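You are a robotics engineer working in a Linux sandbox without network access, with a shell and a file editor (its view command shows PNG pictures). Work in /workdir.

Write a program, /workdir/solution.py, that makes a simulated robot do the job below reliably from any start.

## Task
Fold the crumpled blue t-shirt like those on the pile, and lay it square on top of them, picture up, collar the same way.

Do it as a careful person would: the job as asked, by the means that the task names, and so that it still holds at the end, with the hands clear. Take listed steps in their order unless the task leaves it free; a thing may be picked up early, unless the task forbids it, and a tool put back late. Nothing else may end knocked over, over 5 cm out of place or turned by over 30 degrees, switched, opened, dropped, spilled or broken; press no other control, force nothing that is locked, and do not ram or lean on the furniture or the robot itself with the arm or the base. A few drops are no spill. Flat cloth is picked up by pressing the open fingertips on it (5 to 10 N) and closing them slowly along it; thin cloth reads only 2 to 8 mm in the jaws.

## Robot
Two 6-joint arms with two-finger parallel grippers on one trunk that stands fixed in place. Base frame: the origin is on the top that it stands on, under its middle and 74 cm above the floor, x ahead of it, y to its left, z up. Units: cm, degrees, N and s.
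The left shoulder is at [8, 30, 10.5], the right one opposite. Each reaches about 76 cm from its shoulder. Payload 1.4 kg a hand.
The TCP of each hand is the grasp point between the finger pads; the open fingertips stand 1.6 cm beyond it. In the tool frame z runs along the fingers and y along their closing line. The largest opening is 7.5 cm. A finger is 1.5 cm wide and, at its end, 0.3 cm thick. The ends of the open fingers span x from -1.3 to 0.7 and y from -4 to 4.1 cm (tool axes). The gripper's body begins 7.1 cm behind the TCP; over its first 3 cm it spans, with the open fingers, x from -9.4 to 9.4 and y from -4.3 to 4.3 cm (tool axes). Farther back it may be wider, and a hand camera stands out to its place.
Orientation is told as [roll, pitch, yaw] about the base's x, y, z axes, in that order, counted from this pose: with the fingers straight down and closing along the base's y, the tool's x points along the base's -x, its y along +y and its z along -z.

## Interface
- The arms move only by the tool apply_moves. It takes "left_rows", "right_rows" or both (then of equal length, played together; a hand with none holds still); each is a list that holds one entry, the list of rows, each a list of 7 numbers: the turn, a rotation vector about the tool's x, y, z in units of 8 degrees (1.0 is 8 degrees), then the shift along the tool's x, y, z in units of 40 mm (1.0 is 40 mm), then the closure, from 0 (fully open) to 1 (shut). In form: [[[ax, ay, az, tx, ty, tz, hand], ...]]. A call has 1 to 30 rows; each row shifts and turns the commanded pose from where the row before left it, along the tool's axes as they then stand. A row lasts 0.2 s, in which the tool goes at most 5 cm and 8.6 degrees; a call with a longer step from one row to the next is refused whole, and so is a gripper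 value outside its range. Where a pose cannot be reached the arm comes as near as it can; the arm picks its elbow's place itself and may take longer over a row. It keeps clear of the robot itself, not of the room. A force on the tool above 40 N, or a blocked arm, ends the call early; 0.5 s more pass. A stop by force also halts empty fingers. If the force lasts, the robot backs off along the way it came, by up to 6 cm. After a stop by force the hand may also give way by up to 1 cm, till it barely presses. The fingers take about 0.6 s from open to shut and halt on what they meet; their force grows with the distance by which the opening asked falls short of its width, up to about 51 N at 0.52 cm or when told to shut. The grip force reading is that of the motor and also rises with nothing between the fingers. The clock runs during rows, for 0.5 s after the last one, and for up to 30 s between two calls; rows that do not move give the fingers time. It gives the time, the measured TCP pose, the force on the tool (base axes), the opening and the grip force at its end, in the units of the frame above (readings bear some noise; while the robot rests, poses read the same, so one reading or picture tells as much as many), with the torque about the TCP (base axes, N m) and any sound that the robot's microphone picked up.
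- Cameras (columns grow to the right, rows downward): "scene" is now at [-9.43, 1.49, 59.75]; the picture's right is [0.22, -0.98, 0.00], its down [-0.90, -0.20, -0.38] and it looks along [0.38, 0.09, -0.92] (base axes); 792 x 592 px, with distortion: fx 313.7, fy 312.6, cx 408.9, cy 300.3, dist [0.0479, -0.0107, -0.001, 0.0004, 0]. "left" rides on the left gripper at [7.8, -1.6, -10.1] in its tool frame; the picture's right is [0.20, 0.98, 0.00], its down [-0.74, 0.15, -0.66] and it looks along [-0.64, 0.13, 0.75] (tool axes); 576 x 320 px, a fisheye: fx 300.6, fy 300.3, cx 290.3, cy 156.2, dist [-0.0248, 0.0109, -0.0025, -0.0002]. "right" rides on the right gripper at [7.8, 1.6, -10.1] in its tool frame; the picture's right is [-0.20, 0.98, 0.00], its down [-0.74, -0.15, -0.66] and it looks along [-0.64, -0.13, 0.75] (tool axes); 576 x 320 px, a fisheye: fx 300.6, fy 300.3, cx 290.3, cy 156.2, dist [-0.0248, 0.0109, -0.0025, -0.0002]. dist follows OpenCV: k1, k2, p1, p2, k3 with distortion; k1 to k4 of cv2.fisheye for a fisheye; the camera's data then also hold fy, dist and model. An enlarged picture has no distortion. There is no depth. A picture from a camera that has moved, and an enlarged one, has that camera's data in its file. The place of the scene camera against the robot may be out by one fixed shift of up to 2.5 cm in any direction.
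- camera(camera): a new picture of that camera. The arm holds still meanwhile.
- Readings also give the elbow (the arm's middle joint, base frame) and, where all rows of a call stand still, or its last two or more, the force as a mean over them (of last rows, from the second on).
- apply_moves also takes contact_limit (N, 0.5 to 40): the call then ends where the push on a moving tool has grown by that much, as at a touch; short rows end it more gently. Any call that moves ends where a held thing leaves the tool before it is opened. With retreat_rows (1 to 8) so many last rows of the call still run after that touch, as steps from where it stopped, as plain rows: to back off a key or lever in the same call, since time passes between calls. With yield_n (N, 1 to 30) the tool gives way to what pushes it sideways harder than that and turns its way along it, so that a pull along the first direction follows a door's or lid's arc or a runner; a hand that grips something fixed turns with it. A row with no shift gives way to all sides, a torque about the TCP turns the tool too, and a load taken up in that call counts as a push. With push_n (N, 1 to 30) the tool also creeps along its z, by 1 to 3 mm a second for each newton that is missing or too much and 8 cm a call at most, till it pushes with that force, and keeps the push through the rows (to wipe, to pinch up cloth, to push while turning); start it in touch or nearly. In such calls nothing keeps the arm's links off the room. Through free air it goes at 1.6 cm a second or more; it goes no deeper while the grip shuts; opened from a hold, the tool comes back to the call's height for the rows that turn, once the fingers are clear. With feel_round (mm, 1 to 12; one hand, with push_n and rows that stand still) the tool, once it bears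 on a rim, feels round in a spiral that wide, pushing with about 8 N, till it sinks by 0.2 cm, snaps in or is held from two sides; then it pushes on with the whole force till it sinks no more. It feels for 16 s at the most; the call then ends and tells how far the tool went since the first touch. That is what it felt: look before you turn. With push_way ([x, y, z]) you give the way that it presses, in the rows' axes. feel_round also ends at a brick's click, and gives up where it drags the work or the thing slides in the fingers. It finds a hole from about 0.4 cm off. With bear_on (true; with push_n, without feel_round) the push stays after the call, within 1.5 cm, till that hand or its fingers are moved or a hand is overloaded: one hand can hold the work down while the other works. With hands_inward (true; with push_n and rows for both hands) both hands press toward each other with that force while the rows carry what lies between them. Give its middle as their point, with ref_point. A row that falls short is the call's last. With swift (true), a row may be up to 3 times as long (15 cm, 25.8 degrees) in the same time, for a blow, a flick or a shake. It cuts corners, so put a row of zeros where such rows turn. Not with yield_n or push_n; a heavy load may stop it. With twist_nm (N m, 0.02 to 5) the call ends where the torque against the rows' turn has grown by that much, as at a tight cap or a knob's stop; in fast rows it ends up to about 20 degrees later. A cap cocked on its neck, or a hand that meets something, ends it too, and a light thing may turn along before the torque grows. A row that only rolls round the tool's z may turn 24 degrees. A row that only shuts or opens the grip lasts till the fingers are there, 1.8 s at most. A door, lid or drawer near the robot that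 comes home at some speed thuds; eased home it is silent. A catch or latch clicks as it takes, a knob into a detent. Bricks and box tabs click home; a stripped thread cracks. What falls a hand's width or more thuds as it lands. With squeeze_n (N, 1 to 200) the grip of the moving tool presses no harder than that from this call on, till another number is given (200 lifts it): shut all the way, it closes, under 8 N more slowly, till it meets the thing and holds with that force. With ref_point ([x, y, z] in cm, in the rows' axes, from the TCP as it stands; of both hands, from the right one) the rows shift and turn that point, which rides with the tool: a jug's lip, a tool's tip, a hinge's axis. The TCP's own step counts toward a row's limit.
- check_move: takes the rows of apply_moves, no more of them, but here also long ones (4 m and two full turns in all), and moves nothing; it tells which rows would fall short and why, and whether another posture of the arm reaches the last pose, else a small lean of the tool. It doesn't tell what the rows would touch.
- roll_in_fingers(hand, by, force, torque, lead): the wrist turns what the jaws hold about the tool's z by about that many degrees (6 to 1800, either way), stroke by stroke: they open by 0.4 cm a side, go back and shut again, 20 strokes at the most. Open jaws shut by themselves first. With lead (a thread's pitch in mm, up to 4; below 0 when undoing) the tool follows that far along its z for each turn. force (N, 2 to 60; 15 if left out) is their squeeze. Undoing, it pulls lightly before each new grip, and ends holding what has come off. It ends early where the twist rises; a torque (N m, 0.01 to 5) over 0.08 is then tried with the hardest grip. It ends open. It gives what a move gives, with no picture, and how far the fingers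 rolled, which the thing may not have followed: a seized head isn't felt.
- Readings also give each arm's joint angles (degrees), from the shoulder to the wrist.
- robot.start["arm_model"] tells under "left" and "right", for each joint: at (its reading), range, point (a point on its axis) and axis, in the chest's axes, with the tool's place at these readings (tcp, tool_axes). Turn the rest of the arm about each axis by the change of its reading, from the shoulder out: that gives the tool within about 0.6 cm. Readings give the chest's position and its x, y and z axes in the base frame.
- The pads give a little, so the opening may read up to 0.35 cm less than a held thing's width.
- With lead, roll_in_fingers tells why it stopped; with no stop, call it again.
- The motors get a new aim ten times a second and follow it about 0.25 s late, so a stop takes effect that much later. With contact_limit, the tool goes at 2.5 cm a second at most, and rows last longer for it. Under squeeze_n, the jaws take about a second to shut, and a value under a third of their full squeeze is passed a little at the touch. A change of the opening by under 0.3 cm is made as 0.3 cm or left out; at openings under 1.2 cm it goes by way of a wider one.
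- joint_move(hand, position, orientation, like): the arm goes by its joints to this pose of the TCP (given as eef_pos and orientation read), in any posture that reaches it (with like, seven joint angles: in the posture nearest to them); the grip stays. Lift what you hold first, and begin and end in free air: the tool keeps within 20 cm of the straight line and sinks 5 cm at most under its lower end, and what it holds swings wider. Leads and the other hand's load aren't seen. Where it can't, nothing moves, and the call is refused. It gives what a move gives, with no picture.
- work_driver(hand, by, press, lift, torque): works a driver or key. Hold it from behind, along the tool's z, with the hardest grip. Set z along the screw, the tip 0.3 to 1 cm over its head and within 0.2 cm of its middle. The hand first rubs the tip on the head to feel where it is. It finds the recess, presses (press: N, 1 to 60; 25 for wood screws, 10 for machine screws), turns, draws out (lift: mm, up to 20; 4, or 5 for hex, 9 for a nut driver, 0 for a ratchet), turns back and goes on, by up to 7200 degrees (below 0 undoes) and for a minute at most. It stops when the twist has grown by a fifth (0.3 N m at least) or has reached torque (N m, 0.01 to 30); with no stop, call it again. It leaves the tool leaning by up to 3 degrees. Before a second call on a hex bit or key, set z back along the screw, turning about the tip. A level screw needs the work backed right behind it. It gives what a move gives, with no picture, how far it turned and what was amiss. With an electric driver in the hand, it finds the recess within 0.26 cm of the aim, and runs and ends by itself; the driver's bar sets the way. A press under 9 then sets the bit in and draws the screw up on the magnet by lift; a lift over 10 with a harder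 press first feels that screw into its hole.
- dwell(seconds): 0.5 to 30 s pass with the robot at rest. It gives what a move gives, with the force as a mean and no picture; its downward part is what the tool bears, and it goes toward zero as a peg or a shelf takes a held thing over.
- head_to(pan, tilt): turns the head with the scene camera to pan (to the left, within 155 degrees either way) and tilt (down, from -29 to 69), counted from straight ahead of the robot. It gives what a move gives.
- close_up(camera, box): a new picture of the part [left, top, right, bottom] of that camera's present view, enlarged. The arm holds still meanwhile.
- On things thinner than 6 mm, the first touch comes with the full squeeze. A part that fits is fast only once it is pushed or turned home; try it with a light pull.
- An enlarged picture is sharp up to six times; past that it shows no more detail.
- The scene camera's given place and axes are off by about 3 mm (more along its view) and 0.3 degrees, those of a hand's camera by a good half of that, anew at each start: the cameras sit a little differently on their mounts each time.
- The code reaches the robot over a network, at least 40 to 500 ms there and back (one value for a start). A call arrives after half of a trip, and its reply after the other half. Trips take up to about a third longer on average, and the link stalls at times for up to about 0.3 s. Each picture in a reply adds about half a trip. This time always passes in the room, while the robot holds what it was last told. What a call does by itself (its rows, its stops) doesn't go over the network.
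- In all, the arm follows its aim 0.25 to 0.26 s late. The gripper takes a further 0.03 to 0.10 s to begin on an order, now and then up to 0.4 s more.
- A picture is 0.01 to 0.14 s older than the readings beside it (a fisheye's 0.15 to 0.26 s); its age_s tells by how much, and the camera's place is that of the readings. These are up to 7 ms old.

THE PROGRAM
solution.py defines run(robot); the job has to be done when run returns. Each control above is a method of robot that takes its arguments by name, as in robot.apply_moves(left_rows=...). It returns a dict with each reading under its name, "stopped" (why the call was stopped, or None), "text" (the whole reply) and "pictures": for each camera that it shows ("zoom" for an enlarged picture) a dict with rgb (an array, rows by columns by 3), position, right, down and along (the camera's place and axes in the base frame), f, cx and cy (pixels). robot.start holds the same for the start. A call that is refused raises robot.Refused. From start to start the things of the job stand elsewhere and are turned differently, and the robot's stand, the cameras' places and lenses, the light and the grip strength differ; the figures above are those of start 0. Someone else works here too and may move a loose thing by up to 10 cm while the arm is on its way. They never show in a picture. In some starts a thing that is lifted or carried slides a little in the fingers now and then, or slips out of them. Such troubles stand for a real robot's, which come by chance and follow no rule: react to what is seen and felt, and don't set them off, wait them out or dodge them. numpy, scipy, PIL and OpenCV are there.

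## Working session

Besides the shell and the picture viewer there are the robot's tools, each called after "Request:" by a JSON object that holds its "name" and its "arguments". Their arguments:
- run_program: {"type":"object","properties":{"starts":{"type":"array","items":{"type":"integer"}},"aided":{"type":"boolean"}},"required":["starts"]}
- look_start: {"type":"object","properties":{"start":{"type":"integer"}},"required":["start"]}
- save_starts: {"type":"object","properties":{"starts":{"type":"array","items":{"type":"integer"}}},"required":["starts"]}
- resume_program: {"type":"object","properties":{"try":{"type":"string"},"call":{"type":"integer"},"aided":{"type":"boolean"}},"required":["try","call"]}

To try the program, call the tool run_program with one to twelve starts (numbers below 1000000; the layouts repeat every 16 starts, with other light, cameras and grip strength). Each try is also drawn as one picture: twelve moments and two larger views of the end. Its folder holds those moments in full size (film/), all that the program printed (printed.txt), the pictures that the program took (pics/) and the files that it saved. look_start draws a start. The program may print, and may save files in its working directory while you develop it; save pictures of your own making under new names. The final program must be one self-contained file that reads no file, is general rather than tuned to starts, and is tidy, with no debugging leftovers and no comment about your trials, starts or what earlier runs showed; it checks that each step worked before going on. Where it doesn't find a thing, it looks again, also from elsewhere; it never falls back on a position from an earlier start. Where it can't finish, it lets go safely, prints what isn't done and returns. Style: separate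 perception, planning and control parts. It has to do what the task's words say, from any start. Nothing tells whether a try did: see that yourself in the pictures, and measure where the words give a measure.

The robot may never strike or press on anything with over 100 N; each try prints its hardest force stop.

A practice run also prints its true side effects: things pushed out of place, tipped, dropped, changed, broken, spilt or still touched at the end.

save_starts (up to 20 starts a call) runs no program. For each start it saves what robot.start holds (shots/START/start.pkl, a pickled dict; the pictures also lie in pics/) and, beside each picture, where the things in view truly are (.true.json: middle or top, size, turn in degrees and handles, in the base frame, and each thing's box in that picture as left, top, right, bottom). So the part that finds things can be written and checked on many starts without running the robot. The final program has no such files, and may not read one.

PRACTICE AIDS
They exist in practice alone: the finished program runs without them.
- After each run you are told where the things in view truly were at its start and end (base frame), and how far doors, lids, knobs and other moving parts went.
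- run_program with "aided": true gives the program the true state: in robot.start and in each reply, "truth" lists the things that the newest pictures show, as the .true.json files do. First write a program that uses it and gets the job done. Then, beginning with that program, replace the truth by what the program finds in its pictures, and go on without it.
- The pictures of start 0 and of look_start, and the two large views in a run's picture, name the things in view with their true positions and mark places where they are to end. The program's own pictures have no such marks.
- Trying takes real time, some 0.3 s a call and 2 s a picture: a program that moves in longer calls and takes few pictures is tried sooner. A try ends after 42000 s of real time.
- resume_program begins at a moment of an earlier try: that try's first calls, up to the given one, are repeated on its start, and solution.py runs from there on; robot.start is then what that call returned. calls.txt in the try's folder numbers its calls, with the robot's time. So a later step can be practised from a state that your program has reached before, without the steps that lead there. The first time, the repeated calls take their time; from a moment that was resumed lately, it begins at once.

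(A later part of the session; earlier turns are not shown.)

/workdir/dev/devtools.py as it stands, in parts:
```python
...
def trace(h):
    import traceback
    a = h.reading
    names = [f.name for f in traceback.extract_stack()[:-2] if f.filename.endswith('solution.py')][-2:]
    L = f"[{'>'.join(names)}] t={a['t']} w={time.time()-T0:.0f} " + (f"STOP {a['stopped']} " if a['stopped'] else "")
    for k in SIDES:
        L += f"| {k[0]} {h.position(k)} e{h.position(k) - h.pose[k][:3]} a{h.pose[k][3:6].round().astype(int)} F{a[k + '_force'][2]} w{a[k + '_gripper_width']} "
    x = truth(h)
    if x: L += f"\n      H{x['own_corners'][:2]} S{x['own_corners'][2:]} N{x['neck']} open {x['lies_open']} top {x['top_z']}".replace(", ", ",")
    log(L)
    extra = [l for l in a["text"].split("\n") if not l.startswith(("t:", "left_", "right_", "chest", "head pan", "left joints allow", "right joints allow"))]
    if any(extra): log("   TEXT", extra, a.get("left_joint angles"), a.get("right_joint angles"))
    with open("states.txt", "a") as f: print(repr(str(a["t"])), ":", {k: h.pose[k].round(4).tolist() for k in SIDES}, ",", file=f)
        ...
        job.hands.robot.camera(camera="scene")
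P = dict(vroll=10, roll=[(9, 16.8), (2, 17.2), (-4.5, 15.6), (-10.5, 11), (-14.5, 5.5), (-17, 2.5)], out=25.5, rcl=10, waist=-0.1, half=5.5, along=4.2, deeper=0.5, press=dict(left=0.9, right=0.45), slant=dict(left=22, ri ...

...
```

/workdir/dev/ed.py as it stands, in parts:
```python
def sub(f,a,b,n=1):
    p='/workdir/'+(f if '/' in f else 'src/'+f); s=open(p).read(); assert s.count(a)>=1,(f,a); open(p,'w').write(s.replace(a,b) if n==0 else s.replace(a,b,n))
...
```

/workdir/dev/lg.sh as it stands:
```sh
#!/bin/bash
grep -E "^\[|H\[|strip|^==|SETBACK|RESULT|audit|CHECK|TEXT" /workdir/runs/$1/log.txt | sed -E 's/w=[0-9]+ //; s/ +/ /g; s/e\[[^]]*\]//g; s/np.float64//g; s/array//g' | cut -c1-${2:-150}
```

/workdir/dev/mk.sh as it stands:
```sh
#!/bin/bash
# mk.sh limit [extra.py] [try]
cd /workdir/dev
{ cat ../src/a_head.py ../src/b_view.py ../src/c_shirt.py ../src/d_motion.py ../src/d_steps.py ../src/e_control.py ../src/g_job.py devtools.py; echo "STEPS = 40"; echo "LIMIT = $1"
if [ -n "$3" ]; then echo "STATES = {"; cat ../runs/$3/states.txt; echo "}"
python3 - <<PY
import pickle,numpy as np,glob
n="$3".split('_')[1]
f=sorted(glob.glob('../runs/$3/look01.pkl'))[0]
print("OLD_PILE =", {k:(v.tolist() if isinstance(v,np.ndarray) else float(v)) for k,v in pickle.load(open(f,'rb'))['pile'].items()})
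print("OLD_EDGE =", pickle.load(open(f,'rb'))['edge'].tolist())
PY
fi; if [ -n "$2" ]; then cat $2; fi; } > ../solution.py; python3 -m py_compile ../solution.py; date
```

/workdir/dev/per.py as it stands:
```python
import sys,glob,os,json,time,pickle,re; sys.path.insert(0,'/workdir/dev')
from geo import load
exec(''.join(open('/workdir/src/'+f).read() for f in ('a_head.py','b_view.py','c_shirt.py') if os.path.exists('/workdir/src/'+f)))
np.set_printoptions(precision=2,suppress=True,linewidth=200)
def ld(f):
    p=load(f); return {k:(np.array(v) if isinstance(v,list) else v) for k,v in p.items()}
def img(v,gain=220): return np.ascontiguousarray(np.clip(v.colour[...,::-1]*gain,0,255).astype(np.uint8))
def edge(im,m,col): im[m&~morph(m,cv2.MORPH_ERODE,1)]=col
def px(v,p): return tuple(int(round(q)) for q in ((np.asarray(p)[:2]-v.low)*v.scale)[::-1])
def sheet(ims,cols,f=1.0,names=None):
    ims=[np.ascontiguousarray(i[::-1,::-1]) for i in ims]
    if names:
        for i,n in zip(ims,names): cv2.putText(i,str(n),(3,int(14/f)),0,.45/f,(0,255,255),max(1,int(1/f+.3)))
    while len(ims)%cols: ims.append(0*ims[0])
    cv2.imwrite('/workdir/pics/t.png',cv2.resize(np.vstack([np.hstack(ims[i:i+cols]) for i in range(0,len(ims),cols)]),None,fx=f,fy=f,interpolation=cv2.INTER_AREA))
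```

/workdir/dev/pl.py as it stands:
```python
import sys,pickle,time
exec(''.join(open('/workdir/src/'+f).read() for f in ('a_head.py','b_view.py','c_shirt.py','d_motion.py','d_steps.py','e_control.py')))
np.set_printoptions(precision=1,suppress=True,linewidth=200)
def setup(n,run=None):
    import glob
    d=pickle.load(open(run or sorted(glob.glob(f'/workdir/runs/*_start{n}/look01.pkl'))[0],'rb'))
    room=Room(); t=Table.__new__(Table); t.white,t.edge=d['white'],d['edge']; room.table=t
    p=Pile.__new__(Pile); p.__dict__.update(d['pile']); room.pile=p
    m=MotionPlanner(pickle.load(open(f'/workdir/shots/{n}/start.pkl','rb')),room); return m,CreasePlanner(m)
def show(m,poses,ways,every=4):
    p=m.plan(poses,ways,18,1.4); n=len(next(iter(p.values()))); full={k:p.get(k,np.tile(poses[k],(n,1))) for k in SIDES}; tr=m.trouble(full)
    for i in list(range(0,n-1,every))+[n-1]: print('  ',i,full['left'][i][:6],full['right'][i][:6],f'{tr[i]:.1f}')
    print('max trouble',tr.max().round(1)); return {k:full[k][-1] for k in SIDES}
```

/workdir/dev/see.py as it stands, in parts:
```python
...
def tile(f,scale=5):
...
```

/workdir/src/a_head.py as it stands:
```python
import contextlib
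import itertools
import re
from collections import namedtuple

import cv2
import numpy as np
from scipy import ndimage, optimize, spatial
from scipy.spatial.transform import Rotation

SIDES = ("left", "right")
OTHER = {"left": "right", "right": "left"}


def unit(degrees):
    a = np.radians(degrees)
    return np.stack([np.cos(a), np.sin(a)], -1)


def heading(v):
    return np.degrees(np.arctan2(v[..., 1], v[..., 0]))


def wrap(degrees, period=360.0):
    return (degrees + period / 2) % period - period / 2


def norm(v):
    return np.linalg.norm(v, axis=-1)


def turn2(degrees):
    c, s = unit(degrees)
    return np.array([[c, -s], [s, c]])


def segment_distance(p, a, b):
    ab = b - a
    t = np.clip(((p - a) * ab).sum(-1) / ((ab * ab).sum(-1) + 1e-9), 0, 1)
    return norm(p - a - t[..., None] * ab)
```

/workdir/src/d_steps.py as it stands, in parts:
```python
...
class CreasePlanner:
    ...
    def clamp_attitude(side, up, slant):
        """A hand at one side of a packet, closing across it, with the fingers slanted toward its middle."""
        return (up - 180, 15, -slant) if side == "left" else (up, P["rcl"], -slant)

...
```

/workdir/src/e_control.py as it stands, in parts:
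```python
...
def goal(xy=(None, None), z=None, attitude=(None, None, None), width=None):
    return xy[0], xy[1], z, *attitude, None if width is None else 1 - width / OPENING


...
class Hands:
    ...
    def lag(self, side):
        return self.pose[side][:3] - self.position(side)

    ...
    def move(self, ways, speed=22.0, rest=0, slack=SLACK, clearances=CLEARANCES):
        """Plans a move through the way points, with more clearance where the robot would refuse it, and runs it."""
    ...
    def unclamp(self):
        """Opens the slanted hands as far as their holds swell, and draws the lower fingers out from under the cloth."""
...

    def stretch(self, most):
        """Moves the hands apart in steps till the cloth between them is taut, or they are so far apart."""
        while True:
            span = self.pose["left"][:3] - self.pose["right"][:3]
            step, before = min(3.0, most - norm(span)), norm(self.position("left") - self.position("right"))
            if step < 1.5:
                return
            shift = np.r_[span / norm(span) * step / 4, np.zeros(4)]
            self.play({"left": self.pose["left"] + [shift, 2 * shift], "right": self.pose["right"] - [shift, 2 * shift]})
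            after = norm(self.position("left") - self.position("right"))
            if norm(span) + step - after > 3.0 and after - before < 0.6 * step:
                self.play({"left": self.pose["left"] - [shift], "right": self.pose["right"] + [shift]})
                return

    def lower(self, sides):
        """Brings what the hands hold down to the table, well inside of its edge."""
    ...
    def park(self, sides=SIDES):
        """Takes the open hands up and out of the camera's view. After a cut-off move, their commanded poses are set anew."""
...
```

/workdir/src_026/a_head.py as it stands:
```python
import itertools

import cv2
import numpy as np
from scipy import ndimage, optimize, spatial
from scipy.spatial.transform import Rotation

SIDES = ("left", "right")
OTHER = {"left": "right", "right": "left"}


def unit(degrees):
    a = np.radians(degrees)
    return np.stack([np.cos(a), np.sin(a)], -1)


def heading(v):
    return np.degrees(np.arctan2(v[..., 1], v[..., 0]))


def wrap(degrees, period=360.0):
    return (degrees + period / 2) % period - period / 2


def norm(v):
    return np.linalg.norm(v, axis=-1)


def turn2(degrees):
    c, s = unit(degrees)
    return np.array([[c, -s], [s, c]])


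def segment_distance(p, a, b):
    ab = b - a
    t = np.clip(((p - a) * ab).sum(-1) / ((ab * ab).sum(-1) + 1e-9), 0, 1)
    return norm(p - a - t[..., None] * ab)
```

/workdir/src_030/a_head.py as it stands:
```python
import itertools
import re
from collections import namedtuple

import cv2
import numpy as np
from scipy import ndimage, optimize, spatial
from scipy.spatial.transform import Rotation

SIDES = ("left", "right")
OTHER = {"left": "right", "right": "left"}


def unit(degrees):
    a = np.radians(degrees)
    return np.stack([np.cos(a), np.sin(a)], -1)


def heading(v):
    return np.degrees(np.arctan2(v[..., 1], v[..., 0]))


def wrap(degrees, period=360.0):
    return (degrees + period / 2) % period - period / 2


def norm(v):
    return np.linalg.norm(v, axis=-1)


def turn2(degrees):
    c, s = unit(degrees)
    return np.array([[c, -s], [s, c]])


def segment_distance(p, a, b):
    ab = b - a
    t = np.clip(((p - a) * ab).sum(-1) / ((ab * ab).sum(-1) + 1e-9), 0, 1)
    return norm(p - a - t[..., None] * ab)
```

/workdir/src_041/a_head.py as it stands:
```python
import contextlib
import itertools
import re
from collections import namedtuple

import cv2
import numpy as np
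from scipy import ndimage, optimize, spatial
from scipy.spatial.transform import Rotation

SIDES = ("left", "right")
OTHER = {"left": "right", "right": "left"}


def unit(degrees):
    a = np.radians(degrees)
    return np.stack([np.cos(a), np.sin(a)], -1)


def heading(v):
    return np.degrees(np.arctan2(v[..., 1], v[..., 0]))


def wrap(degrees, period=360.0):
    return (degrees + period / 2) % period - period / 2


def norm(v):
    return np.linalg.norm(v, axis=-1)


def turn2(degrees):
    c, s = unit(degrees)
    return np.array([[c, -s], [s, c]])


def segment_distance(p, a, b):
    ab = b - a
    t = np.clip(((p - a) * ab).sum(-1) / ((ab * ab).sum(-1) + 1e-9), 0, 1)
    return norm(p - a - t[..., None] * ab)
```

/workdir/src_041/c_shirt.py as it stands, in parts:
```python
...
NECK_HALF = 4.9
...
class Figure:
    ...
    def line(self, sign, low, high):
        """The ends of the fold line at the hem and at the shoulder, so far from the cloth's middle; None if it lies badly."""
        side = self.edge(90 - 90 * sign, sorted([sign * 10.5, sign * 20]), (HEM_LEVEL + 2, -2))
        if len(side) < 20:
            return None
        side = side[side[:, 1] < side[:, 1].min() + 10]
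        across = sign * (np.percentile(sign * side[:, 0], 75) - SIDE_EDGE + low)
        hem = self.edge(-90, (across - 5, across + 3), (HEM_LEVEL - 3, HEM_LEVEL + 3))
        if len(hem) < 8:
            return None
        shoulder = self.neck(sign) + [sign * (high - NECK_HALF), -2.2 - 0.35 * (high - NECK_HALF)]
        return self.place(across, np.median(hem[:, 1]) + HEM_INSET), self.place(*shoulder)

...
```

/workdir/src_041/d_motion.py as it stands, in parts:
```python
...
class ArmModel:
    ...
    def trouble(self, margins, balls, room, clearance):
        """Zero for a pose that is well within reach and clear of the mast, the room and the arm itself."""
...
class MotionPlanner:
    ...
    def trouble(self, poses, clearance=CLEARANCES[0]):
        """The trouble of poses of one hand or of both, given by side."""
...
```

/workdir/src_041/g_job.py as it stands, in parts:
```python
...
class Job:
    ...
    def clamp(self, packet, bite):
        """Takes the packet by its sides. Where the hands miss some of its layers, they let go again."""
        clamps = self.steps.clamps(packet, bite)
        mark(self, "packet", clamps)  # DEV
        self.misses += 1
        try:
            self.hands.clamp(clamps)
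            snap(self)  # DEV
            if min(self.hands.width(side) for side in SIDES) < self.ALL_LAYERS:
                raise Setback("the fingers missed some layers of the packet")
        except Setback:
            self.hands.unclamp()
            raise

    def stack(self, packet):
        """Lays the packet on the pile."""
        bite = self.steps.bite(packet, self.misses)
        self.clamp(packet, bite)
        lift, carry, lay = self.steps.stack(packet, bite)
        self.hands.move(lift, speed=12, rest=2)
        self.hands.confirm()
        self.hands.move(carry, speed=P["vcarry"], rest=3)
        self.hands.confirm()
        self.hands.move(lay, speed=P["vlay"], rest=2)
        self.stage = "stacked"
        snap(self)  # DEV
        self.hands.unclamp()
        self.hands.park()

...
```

```bash
cd /workdir; cat runs/040_start43/marks.txt | cut -c1-30 | tr '\n' ' '; python3 dev/see.py 4 6 041_start59:7,13,14 041_start53:7,8 040_start43:7,8 041_start61:13; bash dev/lg.sh 041_start59 200 | grep -A24 "== 13 tuck"; bash dev/lg.sh 041_start53 200 | grep -A24 "== 7 tuck"
```

```text
[1, "loose", {"right": [21.275 [2, "tail", {"left": [16.63534 [3, "held", {}] [4, "apex", {"left": [28.07451 [5, "heldhem", {}] [6, "hem", {"right": [23.73648 [7, "tuck", {"right": [25.8101 [8, "loose", {"right": [14.542 [9, "tail", {"left": [24.34427 [10, "again", {}] [11, "held", {}] [12, "apex", {"right": [33.862 [13, "held", {}] [14, "apex", {"right": [36.080 [15, "held", {}] [16, "apex", {"right": [25.863 [17, "held", {}] [18, "apex", {"right": [20.336 [18, "end", {}] == 13 tuck {'right': (([ 25.4, -16.5]), ([73.4, 0. , 0. ])), 'left': (([29.6, 19.9]), ([-113.6, 0. , 0. ]))} t 209.1
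[press_and_close>move] t=214.5 | l [29.7 19.7 3. ]  a[-114 0 0] F0.8 w4.68 | r [ 25.6 -16.2 3.1]  a[73 0 0] F1.0 w4.42 
 H[[20.7,-16.5,0.5],[39.6,-11.7,-11.3]] S[[47.4,15.5,4.6],[17.6,13.8,0.1]] N[35.7,21.8,0.5] open 0.74 top 7.0
[pinch>press_and_close] t=217.2 | l [29.4 20.1 0.1]  a[-114 0 0] F6.9 w0.67 | r [ 25.5 -16.5 0.3]  a[73 0 0] F9.1 w0.31 
 H[[21.9,-17.3,0.4],[38.6,-13.0,-10.0]] S[[47.5,15.4,4.6],[17.8,13.7,0.1]] N[33.6,23.2,0.5] open 0.71 top 6.8
[tuck>move] t=222.3 | l [46.1 19.6 32.8]  a[-113 -7 36] F-3.7 w0.31 | r [ 44.2 -16.6 32.7]  a[ 78 5 -42] F-2.1 w0.31 
 H[[45.0,-18.7,28.1],[44.4,-17.4,13.8]] S[[48.5,13.7,5.9],[44.2,12.9,14.9]] N[46.5,22.9,29.9] open 0.18 top 34.7
[tuck>move] t=228.3 | l [16.8 21.2 1.4]  a[-107 -7 8] F2.1 w0.29 | r [ 15.1 -15.3 1.5]  a[ 75 -6 -20] F-0.9 w0.31 
 H[[17.6,-18.2,1.0],[34.4,-16.9,-0.1]] S[[42.3,14.4,2.0],[32.0,13.4,0.7]] N[20.7,24.9,0.3] open 0.64 top 4.2
[release>move] t=230.2 | l [14.8 22. 1.4]  a[-114 -16 4] F-0.6 w3.41 | r [ 13.3 -15.8 1.6]  a[ 75 -6 -20] F0.7 w3.36 
 H[[18.0,-18.3,0.9],[34.3,-17.0,0.0]] S[[42.5,14.2,1.7],[32.0,13.4,0.7]] N[20.8,24.9,0.2] open 0.66 top 4.0
[park>move] t=235.4 | l [24.5 34.5 20.2]  a[14 21 0] F-1.6 w4.01 | r [ 25.1 -30.1 20.3]  a[ 0 20 0] F-2.0 w4.08 
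 H[[18.0,-18.3,0.9],[34.3,-17.0,0.0]] S[[42.5,14.2,1.7],[32.0,13.4,0.7]] N[20.8,24.9,0.2] open 0.66 top 4.0
== 14 loose {'right': (([ 14.7, -16.8]), ([ 48.8, -20. , 0. ]))} t 235.4
[press_and_close>move] t=239.2 | l [24.5 34.5 20.2]  a[14 21 0] F-2.0 w4.01 | r [ 15.1 -16.7 3.1]  a[ 49 -20 0] F0.6 w3.48 
 H[[18.0,-18.3,0.9],[34.3,-17.0,0.0]] S[[42.5,14.2,1.7],[32.0,13.4,0.7]] N[20.8,24.9,0.2] open 0.66 top 4.0
[pinch>press_and_close] t=242.6 STOP stopped in row 8 (right hand): the held thing left the tool; the commanded pose is now the measured one | l [24.5 34.4 20.2]  a[14 21 0] F-0.7 w4.01 | r [ 14.5 -17
 H[[16.5,-18.3,0.6],[33.3,-17.5,0.2]] S[[42.2,13.6,1.6],[31.8,12.7,0.7]] N[20.7,24.4,0.2] open 0.65 top 4.0
 TEXT ['stopped in row 8 (right hand): the held thing left the tool; the commanded pose is now the measured one'] [-13.1, -22.8, 0.0, 100.8, 82.1, 90.3, -0.2] [53.4, 10.9, 0.0, 123.6, 67.3, 89.0, 4.5]
[pinch>unpinch] t=244.1 | l [24.5 34.4 20.2]  a[14 21 0] F0.8 w4.01 | r [ 14.5 -17.4 1.4]  a[ 49 -22 -1] F0.2 w3.53 
 H[[17.3,-18.6,0.7],[33.4,-17.5,0.2]] S[[42.2,13.6,1.6],[31.8,12.7,0.7]] N[20.7,24.4,0.2] open 0.66 top 4.0
[press_and_close>move] t=245.0 | l [24.5 34.4 20.2]  a[14 21 0] F0.6 w4.01 | r [ 14.8 -16.8 1.7]  a[ 49 -20 0] F-0.9 w4.32 
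 H[[17.3,-18.6,0.6],[33.4,-17.5,0.2]] S[[42.2,13.6,1.6],[31.8,12.7,0.7]] N[20.7,24.4,0.2] open 0.66 top 4.0
[pinch>press_and_close] t=248.1 STOP stopped in row 7 (right hand): the held thing left the tool; the commanded pose is now the measured one | l [24.5 34.4 20.2]  a[14 21 0] F-0.4 w4.01 | r [ 14.9 -17
 H[[16.5,-18.1,0.7],[33.2,-17.6,0.3]] S[[42.2,13.6,1.6],[31.8,12.7,0.6]] N[20.7,24.3,0.2] open 0.65 top 4.0
== 7 tuck {'right': (([ 25.8, -17.1]), ([76.7, 0. , 0. ])), 'left': (([27.9, 20.1]), ([-110.3, 0. , 0. ]))} t 116.8
[press_and_close>move] t=122.6 | l [28.1 19.9 2.8]  a[-110 0 0] F1.7 w4.68 | r [ 25.8 -16.9 2.9]  a[77 0 0] F0.9 w4.64 
 H[[19.1,-18.5,0.2],[39.3,-11.9,-13.2]] S[[49.6,12.4,5.1],[18.2,10.9,0.1]] N[35.2,21.8,1.8] open 0.75 top 7.8
[pinch>press_and_close] t=125.5 | l [28.8 19.8 0.2]  a[-110 0 0] F8.9 w0.31 | r [ 26.4 -17.1 0.3]  a[77 0 0] F8.2 w0.39 
 H[[21.0,-20.4,0.2],[38.6,-12.8,-12.4]] S[[49.5,12.2,5.3],[18.2,11.1,0.1]] N[34.6,21.8,1.7] open 0.7 top 7.4
[tuck>move] t=130.5 | l [46.1 19.8 32.8]  a[-113 -5 36] F-2.7 w0.31 | r [ 44.2 -16.9 32.8]  a[ 81 9 -39] F-3.6 w0.39 
 H[[44.1,-20.0,26.3],[44.1,-19.8,13.0]] S[[48.0,11.5,3.2],[42.0,14.5,17.4]] N[46.3,22.0,26.3] open 0.18 top 33.8
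[tuck>move] t=137.0 | l [16.9 21.4 1.2]  a[-107 -10 8] F0.3 w0.31 | r [ 14.8 -15.5 1.4]  a[ 75 -7 -20] F0.8 w0.39 
 H[[21.5,-19.2,0.2],[34.8,-18.5,-2.7]] S[[45.4,12.6,0.8],[28.0,13.9,0.7]] N[23.6,23.6,0.2] open 0.67 top 3.8
[release>move] t=138.9 | l [15. 22.1 1.3]  a[-113 -18 3] F-0.7 w3.43 | r [ 13.3 -15.9 1.5]  a[ 75 -7 -20] F-0.6 w3.39 
 H[[21.4,-19.1,0.2],[34.6,-18.2,-3.1]] S[[45.5,12.6,0.8],[28.1,13.9,0.6]] N[23.6,23.4,0.4] open 0.68 top 3.7
[park>move] t=144.3 | l [24.6 34.4 20. ]  a[14 21 0] F-0.5 w4.02 | r [ 25.1 -30.1 20.3]  a[ 0 20 0] F-1.7 w3.98 
 H[[21.4,-19.1,0.2],[34.6,-18.2,-3.1]] S[[45.5,12.6,0.8],[28.2,13.9,0.6]] N[23.7,23.5,0.2] open 0.68 top 3.7
== 8 loose {'right': (([ 16.9, -17.1]), ([48.9, 0. , 0. ]))} t 144.3
[press_and_close>move] t=148.3 | l [24.6 34.4 20. ]  a[14 21 0] F-0.9 w4.02 | r [ 16.8 -16.9 3. ]  a[49 -2 0] F0.8 w3.67 
 H[[21.4,-19.1,0.2],[34.6,-18.2,-3.1]] S[[45.5,12.6,0.8],[28.2,13.9,0.6]] N[23.7,23.5,0.2] open 0.68 top 3.7
[pinch>press_and_close] t=151.2 | l [24.6 34.4 20.1]  a[14 21 0] F-1.2 w4.02 | r [ 16.8 -17. 0.4]  a[49 -2 0] F11.9 w0.78 
 H[[20.0,-18.8,0.1],[34.3,-18.7,-2.7]] S[[45.4,12.5,0.8],[28.1,13.6,0.7]] N[23.6,23.2,0.2] open 0.67 top 3.7
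[draw_out>move] t=156.9 | l [24.7 34.4 20.1]  a[14 21 0] F-0.6 w4.02 | r [23.3 18.3 51.1]  a[63 91 7] F-3.1 w0.39 
 H[[24.1,19.5,48.2],[23.5,15.5,36.4]] S[[29.8,14.9,13.6],[29.3,20.1,18.4]] N[24.1,19.1,11.9] open 0.1 top 52.0
[draw_out>move] t=162.7 | l [24.7 34.4 20.2]  a[14 21 0] F-0.9 w4.02 | r [ 22.2 -19.5 2.3]  a[68 27 0] F-0.7 w0.39 
 H[[25.5,-19.5,0.3],[24.1,-9.3,0.1]] S[[29.2,12.8,0.1],[26.6,14.3,0.7]] N[23.4,17.7,0.2] open 0.39 top 4.8
== 9 tail {'left': (([25.9, 20.9]), ([-87.6, 0. , 0. ]))} t 162.7
[press_and_close>move] t=167.8 | l [26. 20.7 2.8]  a[-88 0 0] F1.6 w3.12 | r [ 22.2 -19.5 2.3]  a[68 27 0] F0.8 w0.39 
 H[[25.5,-19.5,0.3],[24.1,-9.3,0.1]] S[[29.2,12.8,0.1],[26.6,14.3,0.7]] N[23.4,17.7,0.2] open 0.39 top 4.6
```

View /workdir/pics/t.png

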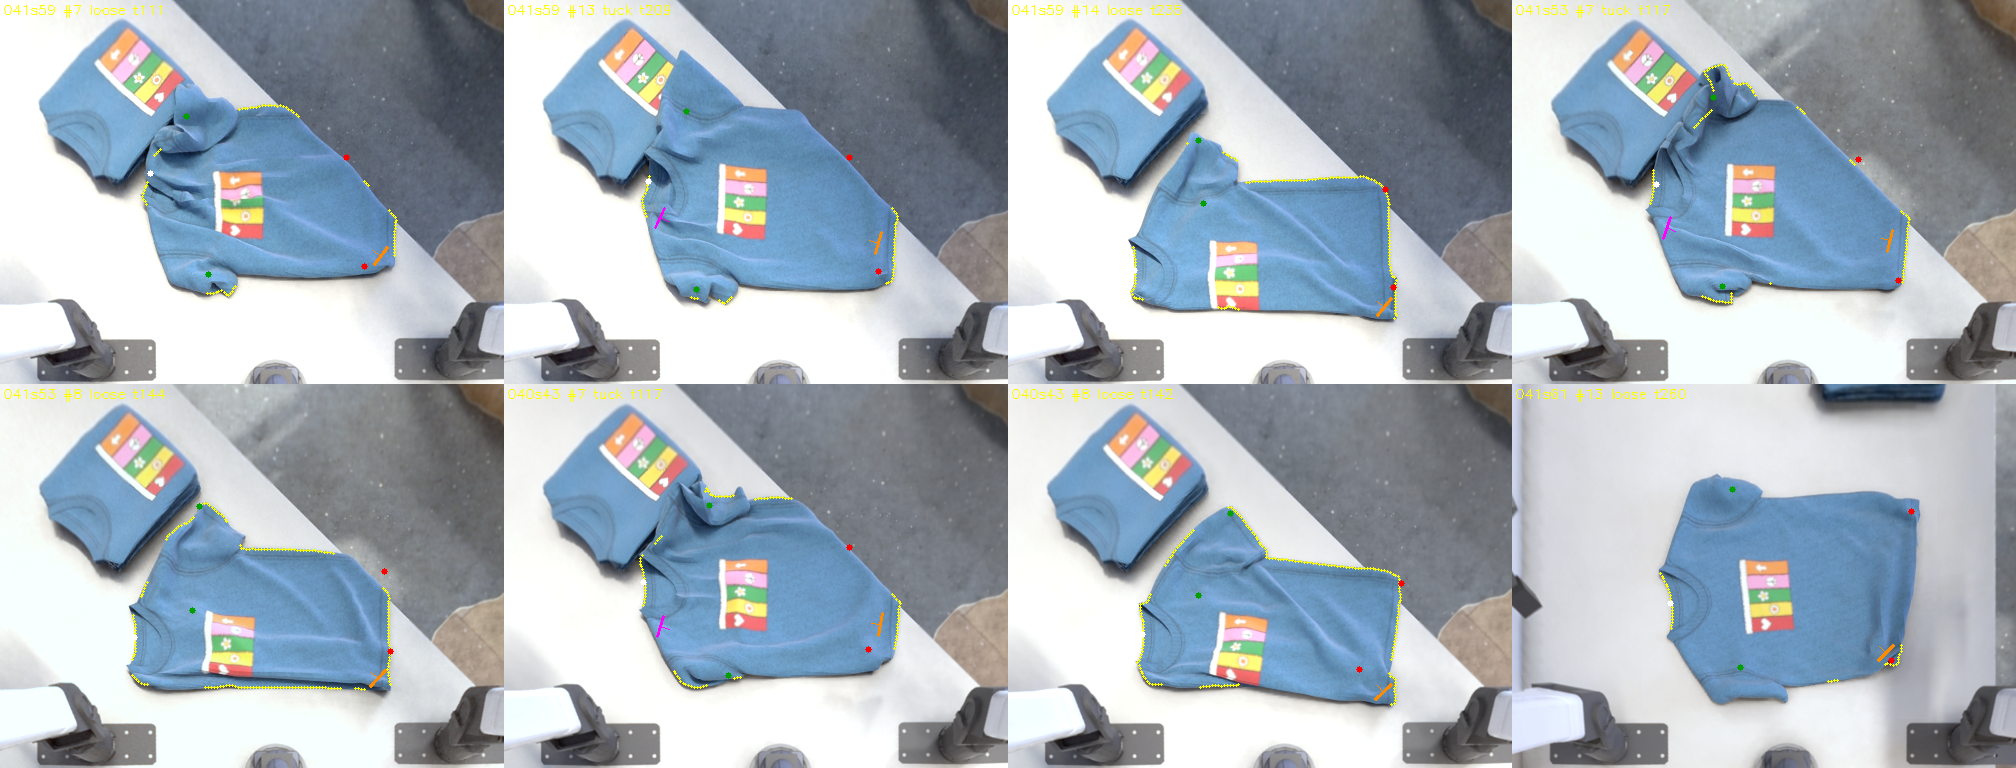

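```bash
cd /workdir; cat > /tmp/p.py <<'E'
exec(open('/workdir/dev/pl.py').read())
exec([l for l in open('/workdir/dev/devtools.py') if l.startswith('P = ')][0])
for n,f in ((0,'041_start48'),(1,'041_start49'),(8,'041_start56')):
  m,s=setup(n,f'/workdir/runs/{f}/look01.pkl'); pile=m.room.pile
  for sl in ((20,40),(10,45),(5,50),(0,50),(0,55),(5,55)):
    out=[]
    for x in (3.5,4,6.3):
      for y in (2.5,-7.5):
        po={side:np.array([*(pile.centre+pile.axes@[sg*x,y]),pile.height+0.3,*s.clamp_attitude(side,pile.up,a),1]) for side,sg,a in zip(SIDES,(1,-1),sl)}
        out.append(m.trouble(po))
    print(n,sl,np.array(out))
E
python3 /tmp/p.py
```

```text
0 (20, 40) [ 5.3  9.   5.  14.2  0.  46.5]
0 (10, 45) [2.4 2.4 1.7 1.7 0.  0. ]
0 (5, 50) [0.8 0.8 0.4 0.4 0.  0. ]
0 (0, 50) [1.3 1.3 0.2 0.2 0.  0. ]
0 (0, 55) [0.1 0.1 0.  0.  0.  0. ]
0 (5, 55) [0.3 0.3 0.1 0.1 0.  0. ]
1 (20, 40) [  5.4 110.2   5.4 126.9  10.2 223.5]
1 (10, 45) [ 2.4 17.5  1.7 21.1  0.  58.5]
1 (5, 50) [ 0.8  0.8  0.4  0.4  0.  16.3]
1 (0, 50) [1.3 1.3 0.2 0.2 0.  0. ]
1 (0, 55) [0.1 0.1 0.  0.  0.  0. ]
1 (5, 55) [ 0.3  0.3  0.1  0.1  0.  16.3]
8 (20, 40) [ 598.7 1022.1  580.4 1037.9  567.  1179.7]
8 (10, 45) [246.  496.7 221.1 507.8 179.  630.6]
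8 (5, 50) [ 89.3 270.7  70.8 286.3  50.4 425.8]
8 (0, 50) [ 89.2 160.4  65.9 167.2   7.1 267.6]
8 (0, 55) [ 24.9 128.6  13.6 148.1   2.  267.6]
8 (5, 55) [ 25.5 239.5  18.5 267.1  45.3 425.8]
```

```bash
cd /workdir; cat > /tmp/p.py <<'E'
exec(open('/workdir/dev/pl.py').read())
exec([l for l in open('/workdir/dev/devtools.py') if l.startswith('P = ')][0])
S=[setup(n,f'/workdir/runs/{f}/look01.pkl')[0] for n,f in ((0,'041_start48'),(1,'041_start49'),(8,'041_start56'))]
def tr(m,a,pts):
    pile=m.room.pile; pts=np.array(pts,float)
    po={side:np.c_[pile.centre+(pts[:,:2]*[sg,1])@pile.axes.T,pile.height+pts[:,2],np.tile(np.array(a[3*k:3*k+3])+[pile.up,0,0],(len(pts),1)),np.ones(len(pts))] for k,(side,sg) in enumerate(zip(SIDES,(1,-1)))}
    return m.trouble(po,2.0)
pts=[(x,y,z) for x in (4,6.3) for y in (2.5,-7.5) for z in (0,5)]
for ms in ([S[0]],[S[1]],[S[2]],S):
  for a0 in ([-180,25,8,0,10,-55],[-135,25,0,0,10,-55],[-135,25,0,-20,20,-50]):
    r=optimize.minimize(lambda a:sum(tr(m,a,pts).sum() for m in ms)+1e-4*((a-np.array(a0))**2).sum(),a0,method='Powell'); print(len(ms),r.x,round(r.fun,2),[tr(m,r.x,pts).max().round(1) for m in S])
E
python3 /tmp/p.py
```

```text
1 [-182.3   26.8    5.7    0.7   11.6  -57.5] 0.0 [np.float64(0.0), np.float64(0.0), np.float64(55.3)]
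1 [-167.9   36.9    1.2  -12.3    8.5  -61.2] 0.14 [np.float64(0.0), np.float64(0.0), np.float64(36.8)]
1 [-159.9   41.7    1.1  -27.4   23.2  -59.3] 0.11 [np.float64(0.0), np.float64(0.0), np.float64(34.6)]
1 [-182.3   26.8    5.7    0.7   11.6  -57.5] 0.0 [np.float64(0.0), np.float64(0.0), np.float64(55.3)]
1 [-165.    43.     2.9   -8.    12.2  -59.2] 0.13 [np.float64(0.0), np.float64(0.0), np.float64(17.8)]
1 [-160.2   40.     0.7  -29.6   23.2  -59.5] 0.11 [np.float64(0.0), np.float64(0.0), np.float64(46.2)]
1 [-178.5   33.5    7.1    4.2   12.2  -61.1] 0.01 [np.float64(0.0), np.float64(0.0), np.float64(0.0)]
1 [-136.3   31.9  -14.6    4.    14.9  -60.8] 0.03 [np.float64(0.0), np.float64(0.0), np.float64(0.0)]
1 [-132.7   31.1  -11.9  -14.1   33.3  -57.9] 0.05 [np.float64(0.0), np.float64(0.0), np.float64(0.0)]
3 [-178.1   33.5    6.9    3.5   13.3  -61. ] 0.01 [np.float64(0.0), np.float64(0.0), np.float64(0.0)]
3 [-135.2   31.6  -14.1    7.7   13.9  -60.7] 0.03 [np.float64(0.0), np.float64(0.0), np.float64(0.0)]
3 [-166.    34.7    4.3  -21.4   33.8  -58.2] 0.13 [np.float64(0.0), np.float64(0.0), np.float64(0.0)]
```

```bash
cd /workdir; cp -r src src_045; cat > /tmp/e.py <<'E'
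exec(open('/workdir/dev/ed.py').read())
s=open('/workdir/src/d_steps.py').read()
s+='''
    def strokes(self):
        """Way points (over, down, out, up) at which the shut fingers smooth the top of the pile toward its sides, collar first."""
        pile = self.room.pile
        attitudes = {"left": (wrap(pile.up - 178), 28, 5), "right": (pile.up + 2, 12, -50)}
        return [{side: [goal(pile.centre + pile.axes @ [sign * across, along], pile.height + z, attitudes[side], 0.0)
                        for across, z in ((4.0, 6.5), (4.0, 0.3), (6.3, 0.3), (6.5, 6.5))] for side, sign in zip(SIDES, (1, -1))}
                for along in (2.0, -3.0, -7.5)]
'''
open('/workdir/src/d_steps.py','w').write(s)
sub('e_control.py','''    def stretch(self, most):''','''    def stroke(self, ways):
        """Sets the fingertips down and draws them along with a light push. An arm that stays too high is asked lower."""
        self.move({side: way[:1] for side, way in ways.items()}, speed=16)
        self.move({side: way[1:2] for side, way in ways.items()}, speed=9)
        deeper = {side: [0, 0, np.clip(-self.lag(side)[2] - 1.0, 0, 1.3), 0, 0, 0, 0] for side in ways}
        self.move({side: [tuple(np.subtract(point, deeper[side])) for point in way[1:3]] for side, way in ways.items()}, speed=4)
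        self.move({side: way[3:] for side, way in ways.items()}, speed=12)

    def stretch(self, most):''')
sub('g_job.py','''        self.hands.unclamp()
        self.hands.park()
''','''        self.hands.unclamp()
        self.hands.move({side: [goal(z=self.room.pile.height + 7)] for side in SIDES}, speed=12)
        for ways in self.steps.strokes():
            self.hands.stroke(ways)
        self.hands.park()
''')
sub('g_job.py','"""Lays the packet on the pile."""','"""Lays the packet on the pile and smooths it."""')
sub('c_shirt.py','-2.2 - 0.35 * (high - NECK_HALF)]','-3.0 - 0.35 * (high - NECK_HALF)]')
sub('dev/devtools.py','near=(6.9, 7.6), far=(7.5, 8.4)','near=(6.9, 7.4), far=(7.3, 8.0)')
sub('dev/devtools.py','scoop=6.5','scoop=7.0')
sub('dev/devtools.py','''top {x['top_z']}"''','''top {x['top_z']} C{x['corners']}"''')
E
python3 /tmp/e.py; cat > dev/x.py <<'E'
def snap(job): pass
P["stop"] = ("review",)
E
bash dev/mk.sh 275 x.py; python3 dev/m3.py 8 041_start58:1,2,3,4,5,6,7,8,9,10 040_start40:11 2>&1 | tail -32
```

```text
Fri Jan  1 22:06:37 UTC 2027
[stroke>move] t=199.8 w=14 | l [59.8 34.6  4.5] a[-40  28   5] w0.7 | r [51.3 25.3  4.5] a[140  12 -50] w0.7 
[stroke>move] t=201.6 w=14 | l [59.9 34.8 10.7] a[-40  29   6] w0.7 | r [51.1 25.2 10.7] a[140  12 -53] w0.7 
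[stroke>move] t=202.8 w=14 | l [61.6 29.9 10.7] a[-40  30   7] w0.7 | r [56.1 24.  10.7] a[139  12 -59] w0.7 
[stroke>move] t=204.8 w=14 | l [61.6 29.9  4.5] a[-41  28   5] w0.7 | r [56.1 24.   4.5] a[139  12 -55] w0.7 
[stroke>move] t=206.6 w=14 | l [63.1 31.6  4.5] a[-40  28   5] w0.7 | r [54.6 22.3  4.5] a[139  12 -50] w0.7 
[stroke>move] t=208.4 w=14 | l [63.2 31.7 10.7] a[-39  33   9] w0.7 | r [54.5 22.2 10.7] a[139  12 -53] w0.7 
[park>move] t=213.8 w=14 | l [24.9 34.7 20.5] a[14 20  0] w4.0 | r [ 25.5 -30.   20.5] a[ 0 20  0] w4.0 
== 11 review {} t 213.8
cpu 0.2
cpu 1.2
cpu 1.6
cpu 0.2
cpu 1.8
cpu 3.3
cpu 1.0
cpu 0.5
cpu 1.7
cpu 2.6
Traceback (most recent call last):
  File "/workdir/dev/m3.py", line 22, in <module>
    while job.stage!='done' and r.pics: t=time.time(); job.advance(); print('cpu',round(time.time()-t,1))
                                                       ~~~~~~~~~~~^^
  File "/workdir/solution.py", line 1340, in advance
    return self.review()
           ~~~~~~~~~~~^^
  File "/workdir/solution.py", line 1304, in review
    keep(self, None); mark(self, "review", {}); log("   fault", fault); inspect(self)  # DEV
                      ~~~~^^^^^^^^^^^^^^^^^^^^
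  File "/workdir/solution.py", line 1452, in mark
    if label in P.get("stop", ()): raise Done()
                                   ^^^^^^^^^^^^
<run_path>.Done
```

```bash
cd /workdir; cat > dev/x.py <<'E'
def snap(job): pass
P["stop"] = ("off",)
P["force"] = "forced"
E
bash dev/mk.sh 275 x.py
```

```text
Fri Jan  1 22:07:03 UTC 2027
```

Request:
{"name": "run_program", "arguments": {"starts": [64,65,66,67,68,69,72,73,74,76,78,79], "aided": true}}

```text
start 64: the program ran to its end; ended at 285 s after 169 calls; force stops 0; side effects: none; picture: runs/046_start64/film.png
truly, at the start (base frame, cm): blue t-shirt middle [20.4, -3.6, 2.4], its own corners (two of the hem, then the upper outer ends) [[18.2, -5.6, 0.1], [20.7, -5.6, 0.1], [23.6, 0.8, 0.1], [22.9, -11.4, 0.7]], the middle of its top edge [17.5, 1.7, 1.0], 23% lying open; folded blue t-shirt middle [42.7, 21.7, 3.1], turned 46.0 degrees; folded blue t-shirt middle [43.3, 22.2, 1.0], turned 44.0 degrees
truly, at the end (base frame, cm): blue t-shirt middle [43.7, 19.6, 5.4], its own corners (two of the hem, then the upper outer ends) [[33.6, 23.8, 4.6], [41.1, 29.2, 5.2], [39.6, 23.1, 5.5], [44.8, 24.1, 4.9]], the middle of its top edge [35.4, 27.1, 4.3], 28% lying open; folded blue t-shirt middle [42.7, 21.7, 3.1], turned 46.0 degrees; folded blue t-shirt middle [43.4, 22.2, 1.0], turned 44.0 degrees

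start 65: the program ran to its end; ended at 247 s after 169 calls; force stops 0; side effects: none; picture: runs/046_start65/film.png
truly, at the start (base frame, cm): blue t-shirt middle [26.2, -1.0, 2.4], its own corners (two of the hem, then the upper outer ends) [[25.0, -3.8, 0.1], [27.2, -2.8, 0.1], [27.3, 4.3, 0.1], [31.7, -7.2, 0.7]], the middle of its top edge [21.3, 2.6, 1.0], 24% lying open; folded blue t-shirt middle [46.2, 25.2, 3.1], turned 46.0 degrees; folded blue t-shirt middle [46.9, 25.7, 1.0], turned 44.0 degrees
truly, at the end (base frame, cm): blue t-shirt middle [46.6, 23.5, 5.3], its own corners (two of the hem, then the upper outer ends) [[36.1, 26.1, 4.8], [43.1, 34.2, 4.8], [42.5, 28.6, 5.0], [45.2, 29.1, 4.7]], the middle of its top edge [37.5, 29.8, 4.3], 28% lying open; folded blue t-shirt middle [46.2, 25.2, 3.1], turned 46.0 degrees; folded blue t-shirt middle [46.9, 25.7, 1.0], turned 44.0 degrees

start 66: the program ran to its end; ended at 292 s after 133 calls; force stops 0; side effects: shirt is still touched; picture: runs/046_start66/film.png
truly, at the start (base frame, cm): blue t-shirt middle [15.9, -4.8, 2.4], its own corners (two of the hem, then the upper outer ends) [[14.4, -7.5, 0.1], [16.8, -6.7, 0.1], [17.5, 0.4, 0.1], [20.7, -11.5, 0.7]], the middle of its top edge [11.5, -0.7, 1.0], 23% lying open; folded blue t-shirt middle [42.7, 21.7, 3.1], turned 46.0 degrees; folded blue t-shirt middle [43.3, 22.2, 1.0], turned 44.0 degrees
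truly, at the end (base frame, cm): blue t-shirt middle [27.3, -6.1, 1.6], its own corners (two of the hem, then the upper outer ends) [[24.1, 2.7, 2.1], [30.6, 4.2, 1.1], [26.4, -0.9, 1.4], [29.5, -1.6, 2.0]], the middle of its top edge [28.2, 5.8, 1.3], 25% lying open; folded blue t-shirt middle [42.7, 21.6, 3.1], turned 46.0 degrees; folded blue t-shirt middle [43.3, 22.2, 1.0], turned 44.0 degrees
Not done: the shirt is not folded and on the pile.

start 67: the program ran to its end; ended at 228 s after 149 calls; force stops 0; side effects: none; picture: runs/046_start67/film.png
truly, at the start (base frame, cm): blue t-shirt middle [18.0, 1.6, 2.4], its own corners (two of the hem, then the upper outer ends) [[17.0, -1.2, 0.1], [19.2, 0.0, 0.1], [18.7, 7.0, 0.1], [24.0, -4.0, 0.7]], the middle of its top edge [12.9, 4.9, 1.0], 23% lying open; folded blue t-shirt middle [46.2, 25.2, 3.1], turned 46.0 degrees; folded blue t-shirt middle [46.9, 25.7, 1.0], turned 44.0 degrees
truly, at the end (base frame, cm): blue t-shirt middle [47.5, 23.7, 5.4], its own corners (two of the hem, then the upper outer ends) [[37.1, 28.4, 5.2], [45.6, 32.7, 5.4], [44.4, 28.2, 4.9], [48.0, 29.3, 4.9]], the middle of its top edge [38.1, 30.8, 4.4], 28% lying open; folded blue t-shirt middle [46.2, 25.2, 3.1], turned 46.0 degrees; folded blue t-shirt middle [46.9, 25.7, 1.0], turned 44.0 degrees

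start 68: the program ran to its end; ended at 247 s after 168 calls; force stops 0; side effects: none; picture: runs/046_start68/film.png
truly, at the start (base frame, cm): blue t-shirt middle [17.6, -1.0, 2.4], its own corners (two of the hem, then the upper outer ends) [[16.1, -3.6, 0.1], [18.5, -2.9, 0.1], [19.4, 4.2, 0.1], [22.3, -7.8, 0.7]], the middle of its top edge [13.3, 3.2, 1.0], 24% lying open; folded blue t-shirt middle [46.2, 25.2, 3.1], turned 46.0 degrees; folded blue t-shirt middle [46.9, 25.7, 1.0], turned 44.0 degrees
truly, at the end (base frame, cm): blue t-shirt middle [46.8, 22.6, 5.3], its own corners (two of the hem, then the upper outer ends) [[36.4, 25.7, 4.3], [46.6, 33.9, 5.5], [43.7, 29.0, 4.7], [46.5, 26.6, 4.7]], the middle of its top edge [37.3, 30.1, 4.3], 30% lying open; folded blue t-shirt middle [46.2, 25.2, 3.1], turned 46.0 degrees; folded blue t-shirt middle [46.9, 25.7, 1.0], turned 44.0 degrees

start 69: the program ran to its end; ended at 294 s after 176 calls; force stops 0; side effects: shirt is still touched; picture: runs/046_start69/film.png
truly, at the start (base frame, cm): blue t-shirt middle [27.2, 3.4, 2.4], its own corners (two of the hem, then the upper outer ends) [[26.1, 0.6, 0.1], [28.3, 1.7, 0.1], [28.2, 8.8, 0.1], [32.9, -2.6, 0.7]], the middle of its top edge [22.3, 6.9, 1.0], 24% lying open; folded blue t-shirt middle [46.2, 25.2, 3.1], turned 46.0 degrees; folded blue t-shirt middle [46.9, 25.7, 1.0], turned 44.0 degrees
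truly, at the end (base frame, cm): blue t-shirt middle [15.7, 2.7, 1.6], its own corners (two of the hem, then the upper outer ends) [[24.7, -14.3, 0.3], [18.4, -7.7, 1.4], [12.5, 21.4, 0.9], [16.4, -15.2, 0.5]], the middle of its top edge [14.0, 8.2, 1.1], 28% lying open; folded blue t-shirt middle [46.2, 25.2, 3.1], turned 46.0 degrees; folded blue t-shirt middle [46.9, 25.7, 1.0], turned 44.0 degrees
Not done: the shirt is not folded and on the pile.

start 72: the program ran to its end; ended at 286 s after 156 calls; force stops 0; side effects: none; picture: runs/046_start72/film.png
truly, at the start (base frame, cm): blue t-shirt middle [32.6, 6.7, 2.4], its own corners (two of the hem, then the upper outer ends) [[31.2, 4.1, 0.1], [33.6, 4.9, 0.1], [34.2, 11.9, 0.1], [37.5, 0.1, 0.7]], the middle of its top edge [28.2, 10.8, 1.0], 23% lying open; folded blue t-shirt middle [53.3, 32.3, 3.1], turned 46.0 degrees; folded blue t-shirt middle [54.0, 32.8, 1.0], turned 44.0 degrees
truly, at the end (base frame, cm): blue t-shirt middle [28.0, 7.3, 0.7], its own corners (two of the hem, then the upper outer ends) [[24.1, -14.2, 1.5], [37.2, -14.9, -1.4], [48.6, 15.8, 0.8], [30.2, 16.9, 1.0]], the middle of its top edge [25.5, 27.6, 0.3], 70% lying open; folded blue t-shirt middle [53.3, 32.3, 3.1], turned 46.0 degrees; folded blue t-shirt middle [54.0, 32.8, 1.0], turned 44.0 degrees
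Not done: the shirt is not folded and on the pile.

start 73: the program ran to its end; ended at 343 s after 179 calls; force stops 0; side effects: none; picture: runs/046_start73/film.png
truly, at the start (base frame, cm): blue t-shirt middle [33.7, 6.9, 2.4], its own corners (two of the hem, then the upper outer ends) [[32.5, 4.2, 0.1], [34.8, 5.2, 0.1], [34.9, 12.3, 0.1], [39.2, 0.7, 0.7]], the middle of its top edge [28.9, 10.6, 1.0], 23% lying open; folded blue t-shirt middle [53.3, 32.3, 3.1], turned 46.0 degrees; folded blue t-shirt middle [54.0, 32.8, 1.0], turned 44.0 degrees
truly, at the end (base frame, cm): blue t-shirt middle [54.0, 27.2, 5.7], its own corners (two of the hem, then the upper outer ends) [[43.6, 30.7, 5.3], [50.1, 20.9, 1.6], [50.6, 32.4, 4.3], [51.1, 30.1, 6.9]], the middle of its top edge [45.4, 34.9, 4.3], 26% lying open; folded blue t-shirt middle [53.3, 32.3, 3.1], turned 46.0 degrees; folded blue t-shirt middle [54.0, 32.8, 1.0], turned 44.0 degrees
Not done: the shirt is not folded and on the pile.

start 74: the program ran to its end; ended at 283 s after 175 calls; force stops 0; side effects: none; picture: runs/046_start74/film.png
truly, at the start (base frame, cm): blue t-shirt middle [30.0, 9.1, 2.4], its own corners (two of the hem, then the upper outer ends) [[28.1, 6.7, 0.1], [30.6, 7.1, 0.1], [32.6, 13.9, 0.1], [33.6, 1.6, 0.7]], the middle of its top edge [26.4, 13.9, 1.0], 23% lying open; folded blue t-shirt middle [53.3, 32.3, 3.1], turned 46.0 degrees; folded blue t-shirt middle [54.0, 32.8, 1.0], turned 44.0 degrees
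truly, at the end (base frame, cm): blue t-shirt middle [25.5, 6.5, 0.8], its own corners (two of the hem, then the upper outer ends) [[21.8, -16.7, 0.5], [28.0, -15.6, 0.2], [27.4, 17.3, 1.5], [27.0, 17.2, 1.0]], the middle of its top edge [27.0, 26.5, 0.2], 49% lying open; folded blue t-shirt middle [53.3, 32.3, 3.1], turned 46.0 degrees; folded blue t-shirt middle [54.0, 32.8, 1.0], turned 44.0 degrees
Not done: the shirt is not folded and on the pile.

start 76: the program ran to its end; ended at 282 s after 174 calls; force stops 0; side effects: none; picture: runs/046_start76/film.png
truly, at the start (base frame, cm): blue t-shirt middle [30.0, 8.8, 2.4], its own corners (two of the hem, then the upper outer ends) [[27.6, 7.0, 0.1], [30.0, 6.7, 0.1], [33.6, 12.9, 0.1], [31.7, 0.8, 0.7]], the middle of its top edge [27.6, 14.4, 1.0], 23% lying open; folded blue t-shirt middle [53.3, 32.3, 3.1], turned 46.0 degrees; folded blue t-shirt middle [54.0, 32.8, 1.0], turned 44.0 degrees
truly, at the end (base frame, cm): blue t-shirt middle [53.5, 31.9, 5.2], its own corners (two of the hem, then the upper outer ends) [[43.6, 35.4, 4.5], [50.8, 41.4, 4.7], [50.0, 34.5, 5.3], [47.4, 34.8, 5.4]], the middle of its top edge [44.0, 37.6, 4.3], 30% lying open; folded blue t-shirt middle [53.3, 32.3, 3.1], turned 46.0 degrees; folded blue t-shirt middle [54.0, 32.8, 1.0], turned 44.0 degrees
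Not done: the shirt is not folded and on the pile.

start 78: the program ran to its end; ended at 238 s after 151 calls; force stops 0; side effects: none; picture: runs/046_start78/film.png
truly, at the start (base frame, cm): blue t-shirt middle [19.0, 5.9, 2.4], its own corners (two of the hem, then the upper outer ends) [[16.6, 4.1, 0.1], [19.0, 3.8, 0.1], [22.8, 9.8, 0.1], [20.5, -2.2, 0.7]], the middle of its top edge [16.8, 11.5, 1.0], 23% lying open; folded blue t-shirt middle [46.2, 25.2, 3.1], turned 46.0 degrees; folded blue t-shirt middle [46.9, 25.7, 1.0], turned 44.0 degrees
truly, at the end (base frame, cm): blue t-shirt middle [45.8, 21.7, 5.0], its own corners (two of the hem, then the upper outer ends) [[36.2, 25.3, 4.6], [48.3, 35.9, 5.5], [45.2, 29.1, 4.7], [42.9, 25.5, 4.6]], the middle of its top edge [36.0, 29.5, 4.3], 31% lying open; folded blue t-shirt middle [46.2, 25.2, 3.1], turned 46.0 degrees; folded blue t-shirt middle [46.9, 25.7, 1.0], turned 44.0 degrees

start 79: the program ran to its end; ended at 309 s after 157 calls; force stops 0; side effects: none; picture: runs/046_start79/film.png
truly, at the start (base frame, cm): blue t-shirt middle [25.3, 0.3, 2.4], its own corners (two of the hem, then the upper outer ends) [[24.9, -2.7, 0.1], [26.8, -1.0, 0.1], [24.8, 5.8, 0.1], [32.3, -4.0, 0.7]], the middle of its top edge [19.6, 2.5, 1.0], 23% lying open; folded blue t-shirt middle [46.2, 25.2, 3.1], turned 46.0 degrees; folded blue t-shirt middle [46.9, 25.7, 1.0], turned 44.0 degrees
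truly, at the end (base frame, cm): blue t-shirt middle [46.7, 23.0, 5.5], its own corners (two of the hem, then the upper outer ends) [[37.8, 28.6, 5.1], [43.6, 32.9, 5.1], [41.7, 26.5, 5.1], [47.1, 28.0, 6.1]], the middle of its top edge [38.4, 30.3, 5.0], 26% lying open; folded blue t-shirt middle [46.3, 25.2, 3.1], turned 46.0 degrees; folded blue t-shirt middle [46.9, 25.7, 1.0], turned 44.0 degrees
Not done: the shirt is not folded and on the pile.
```

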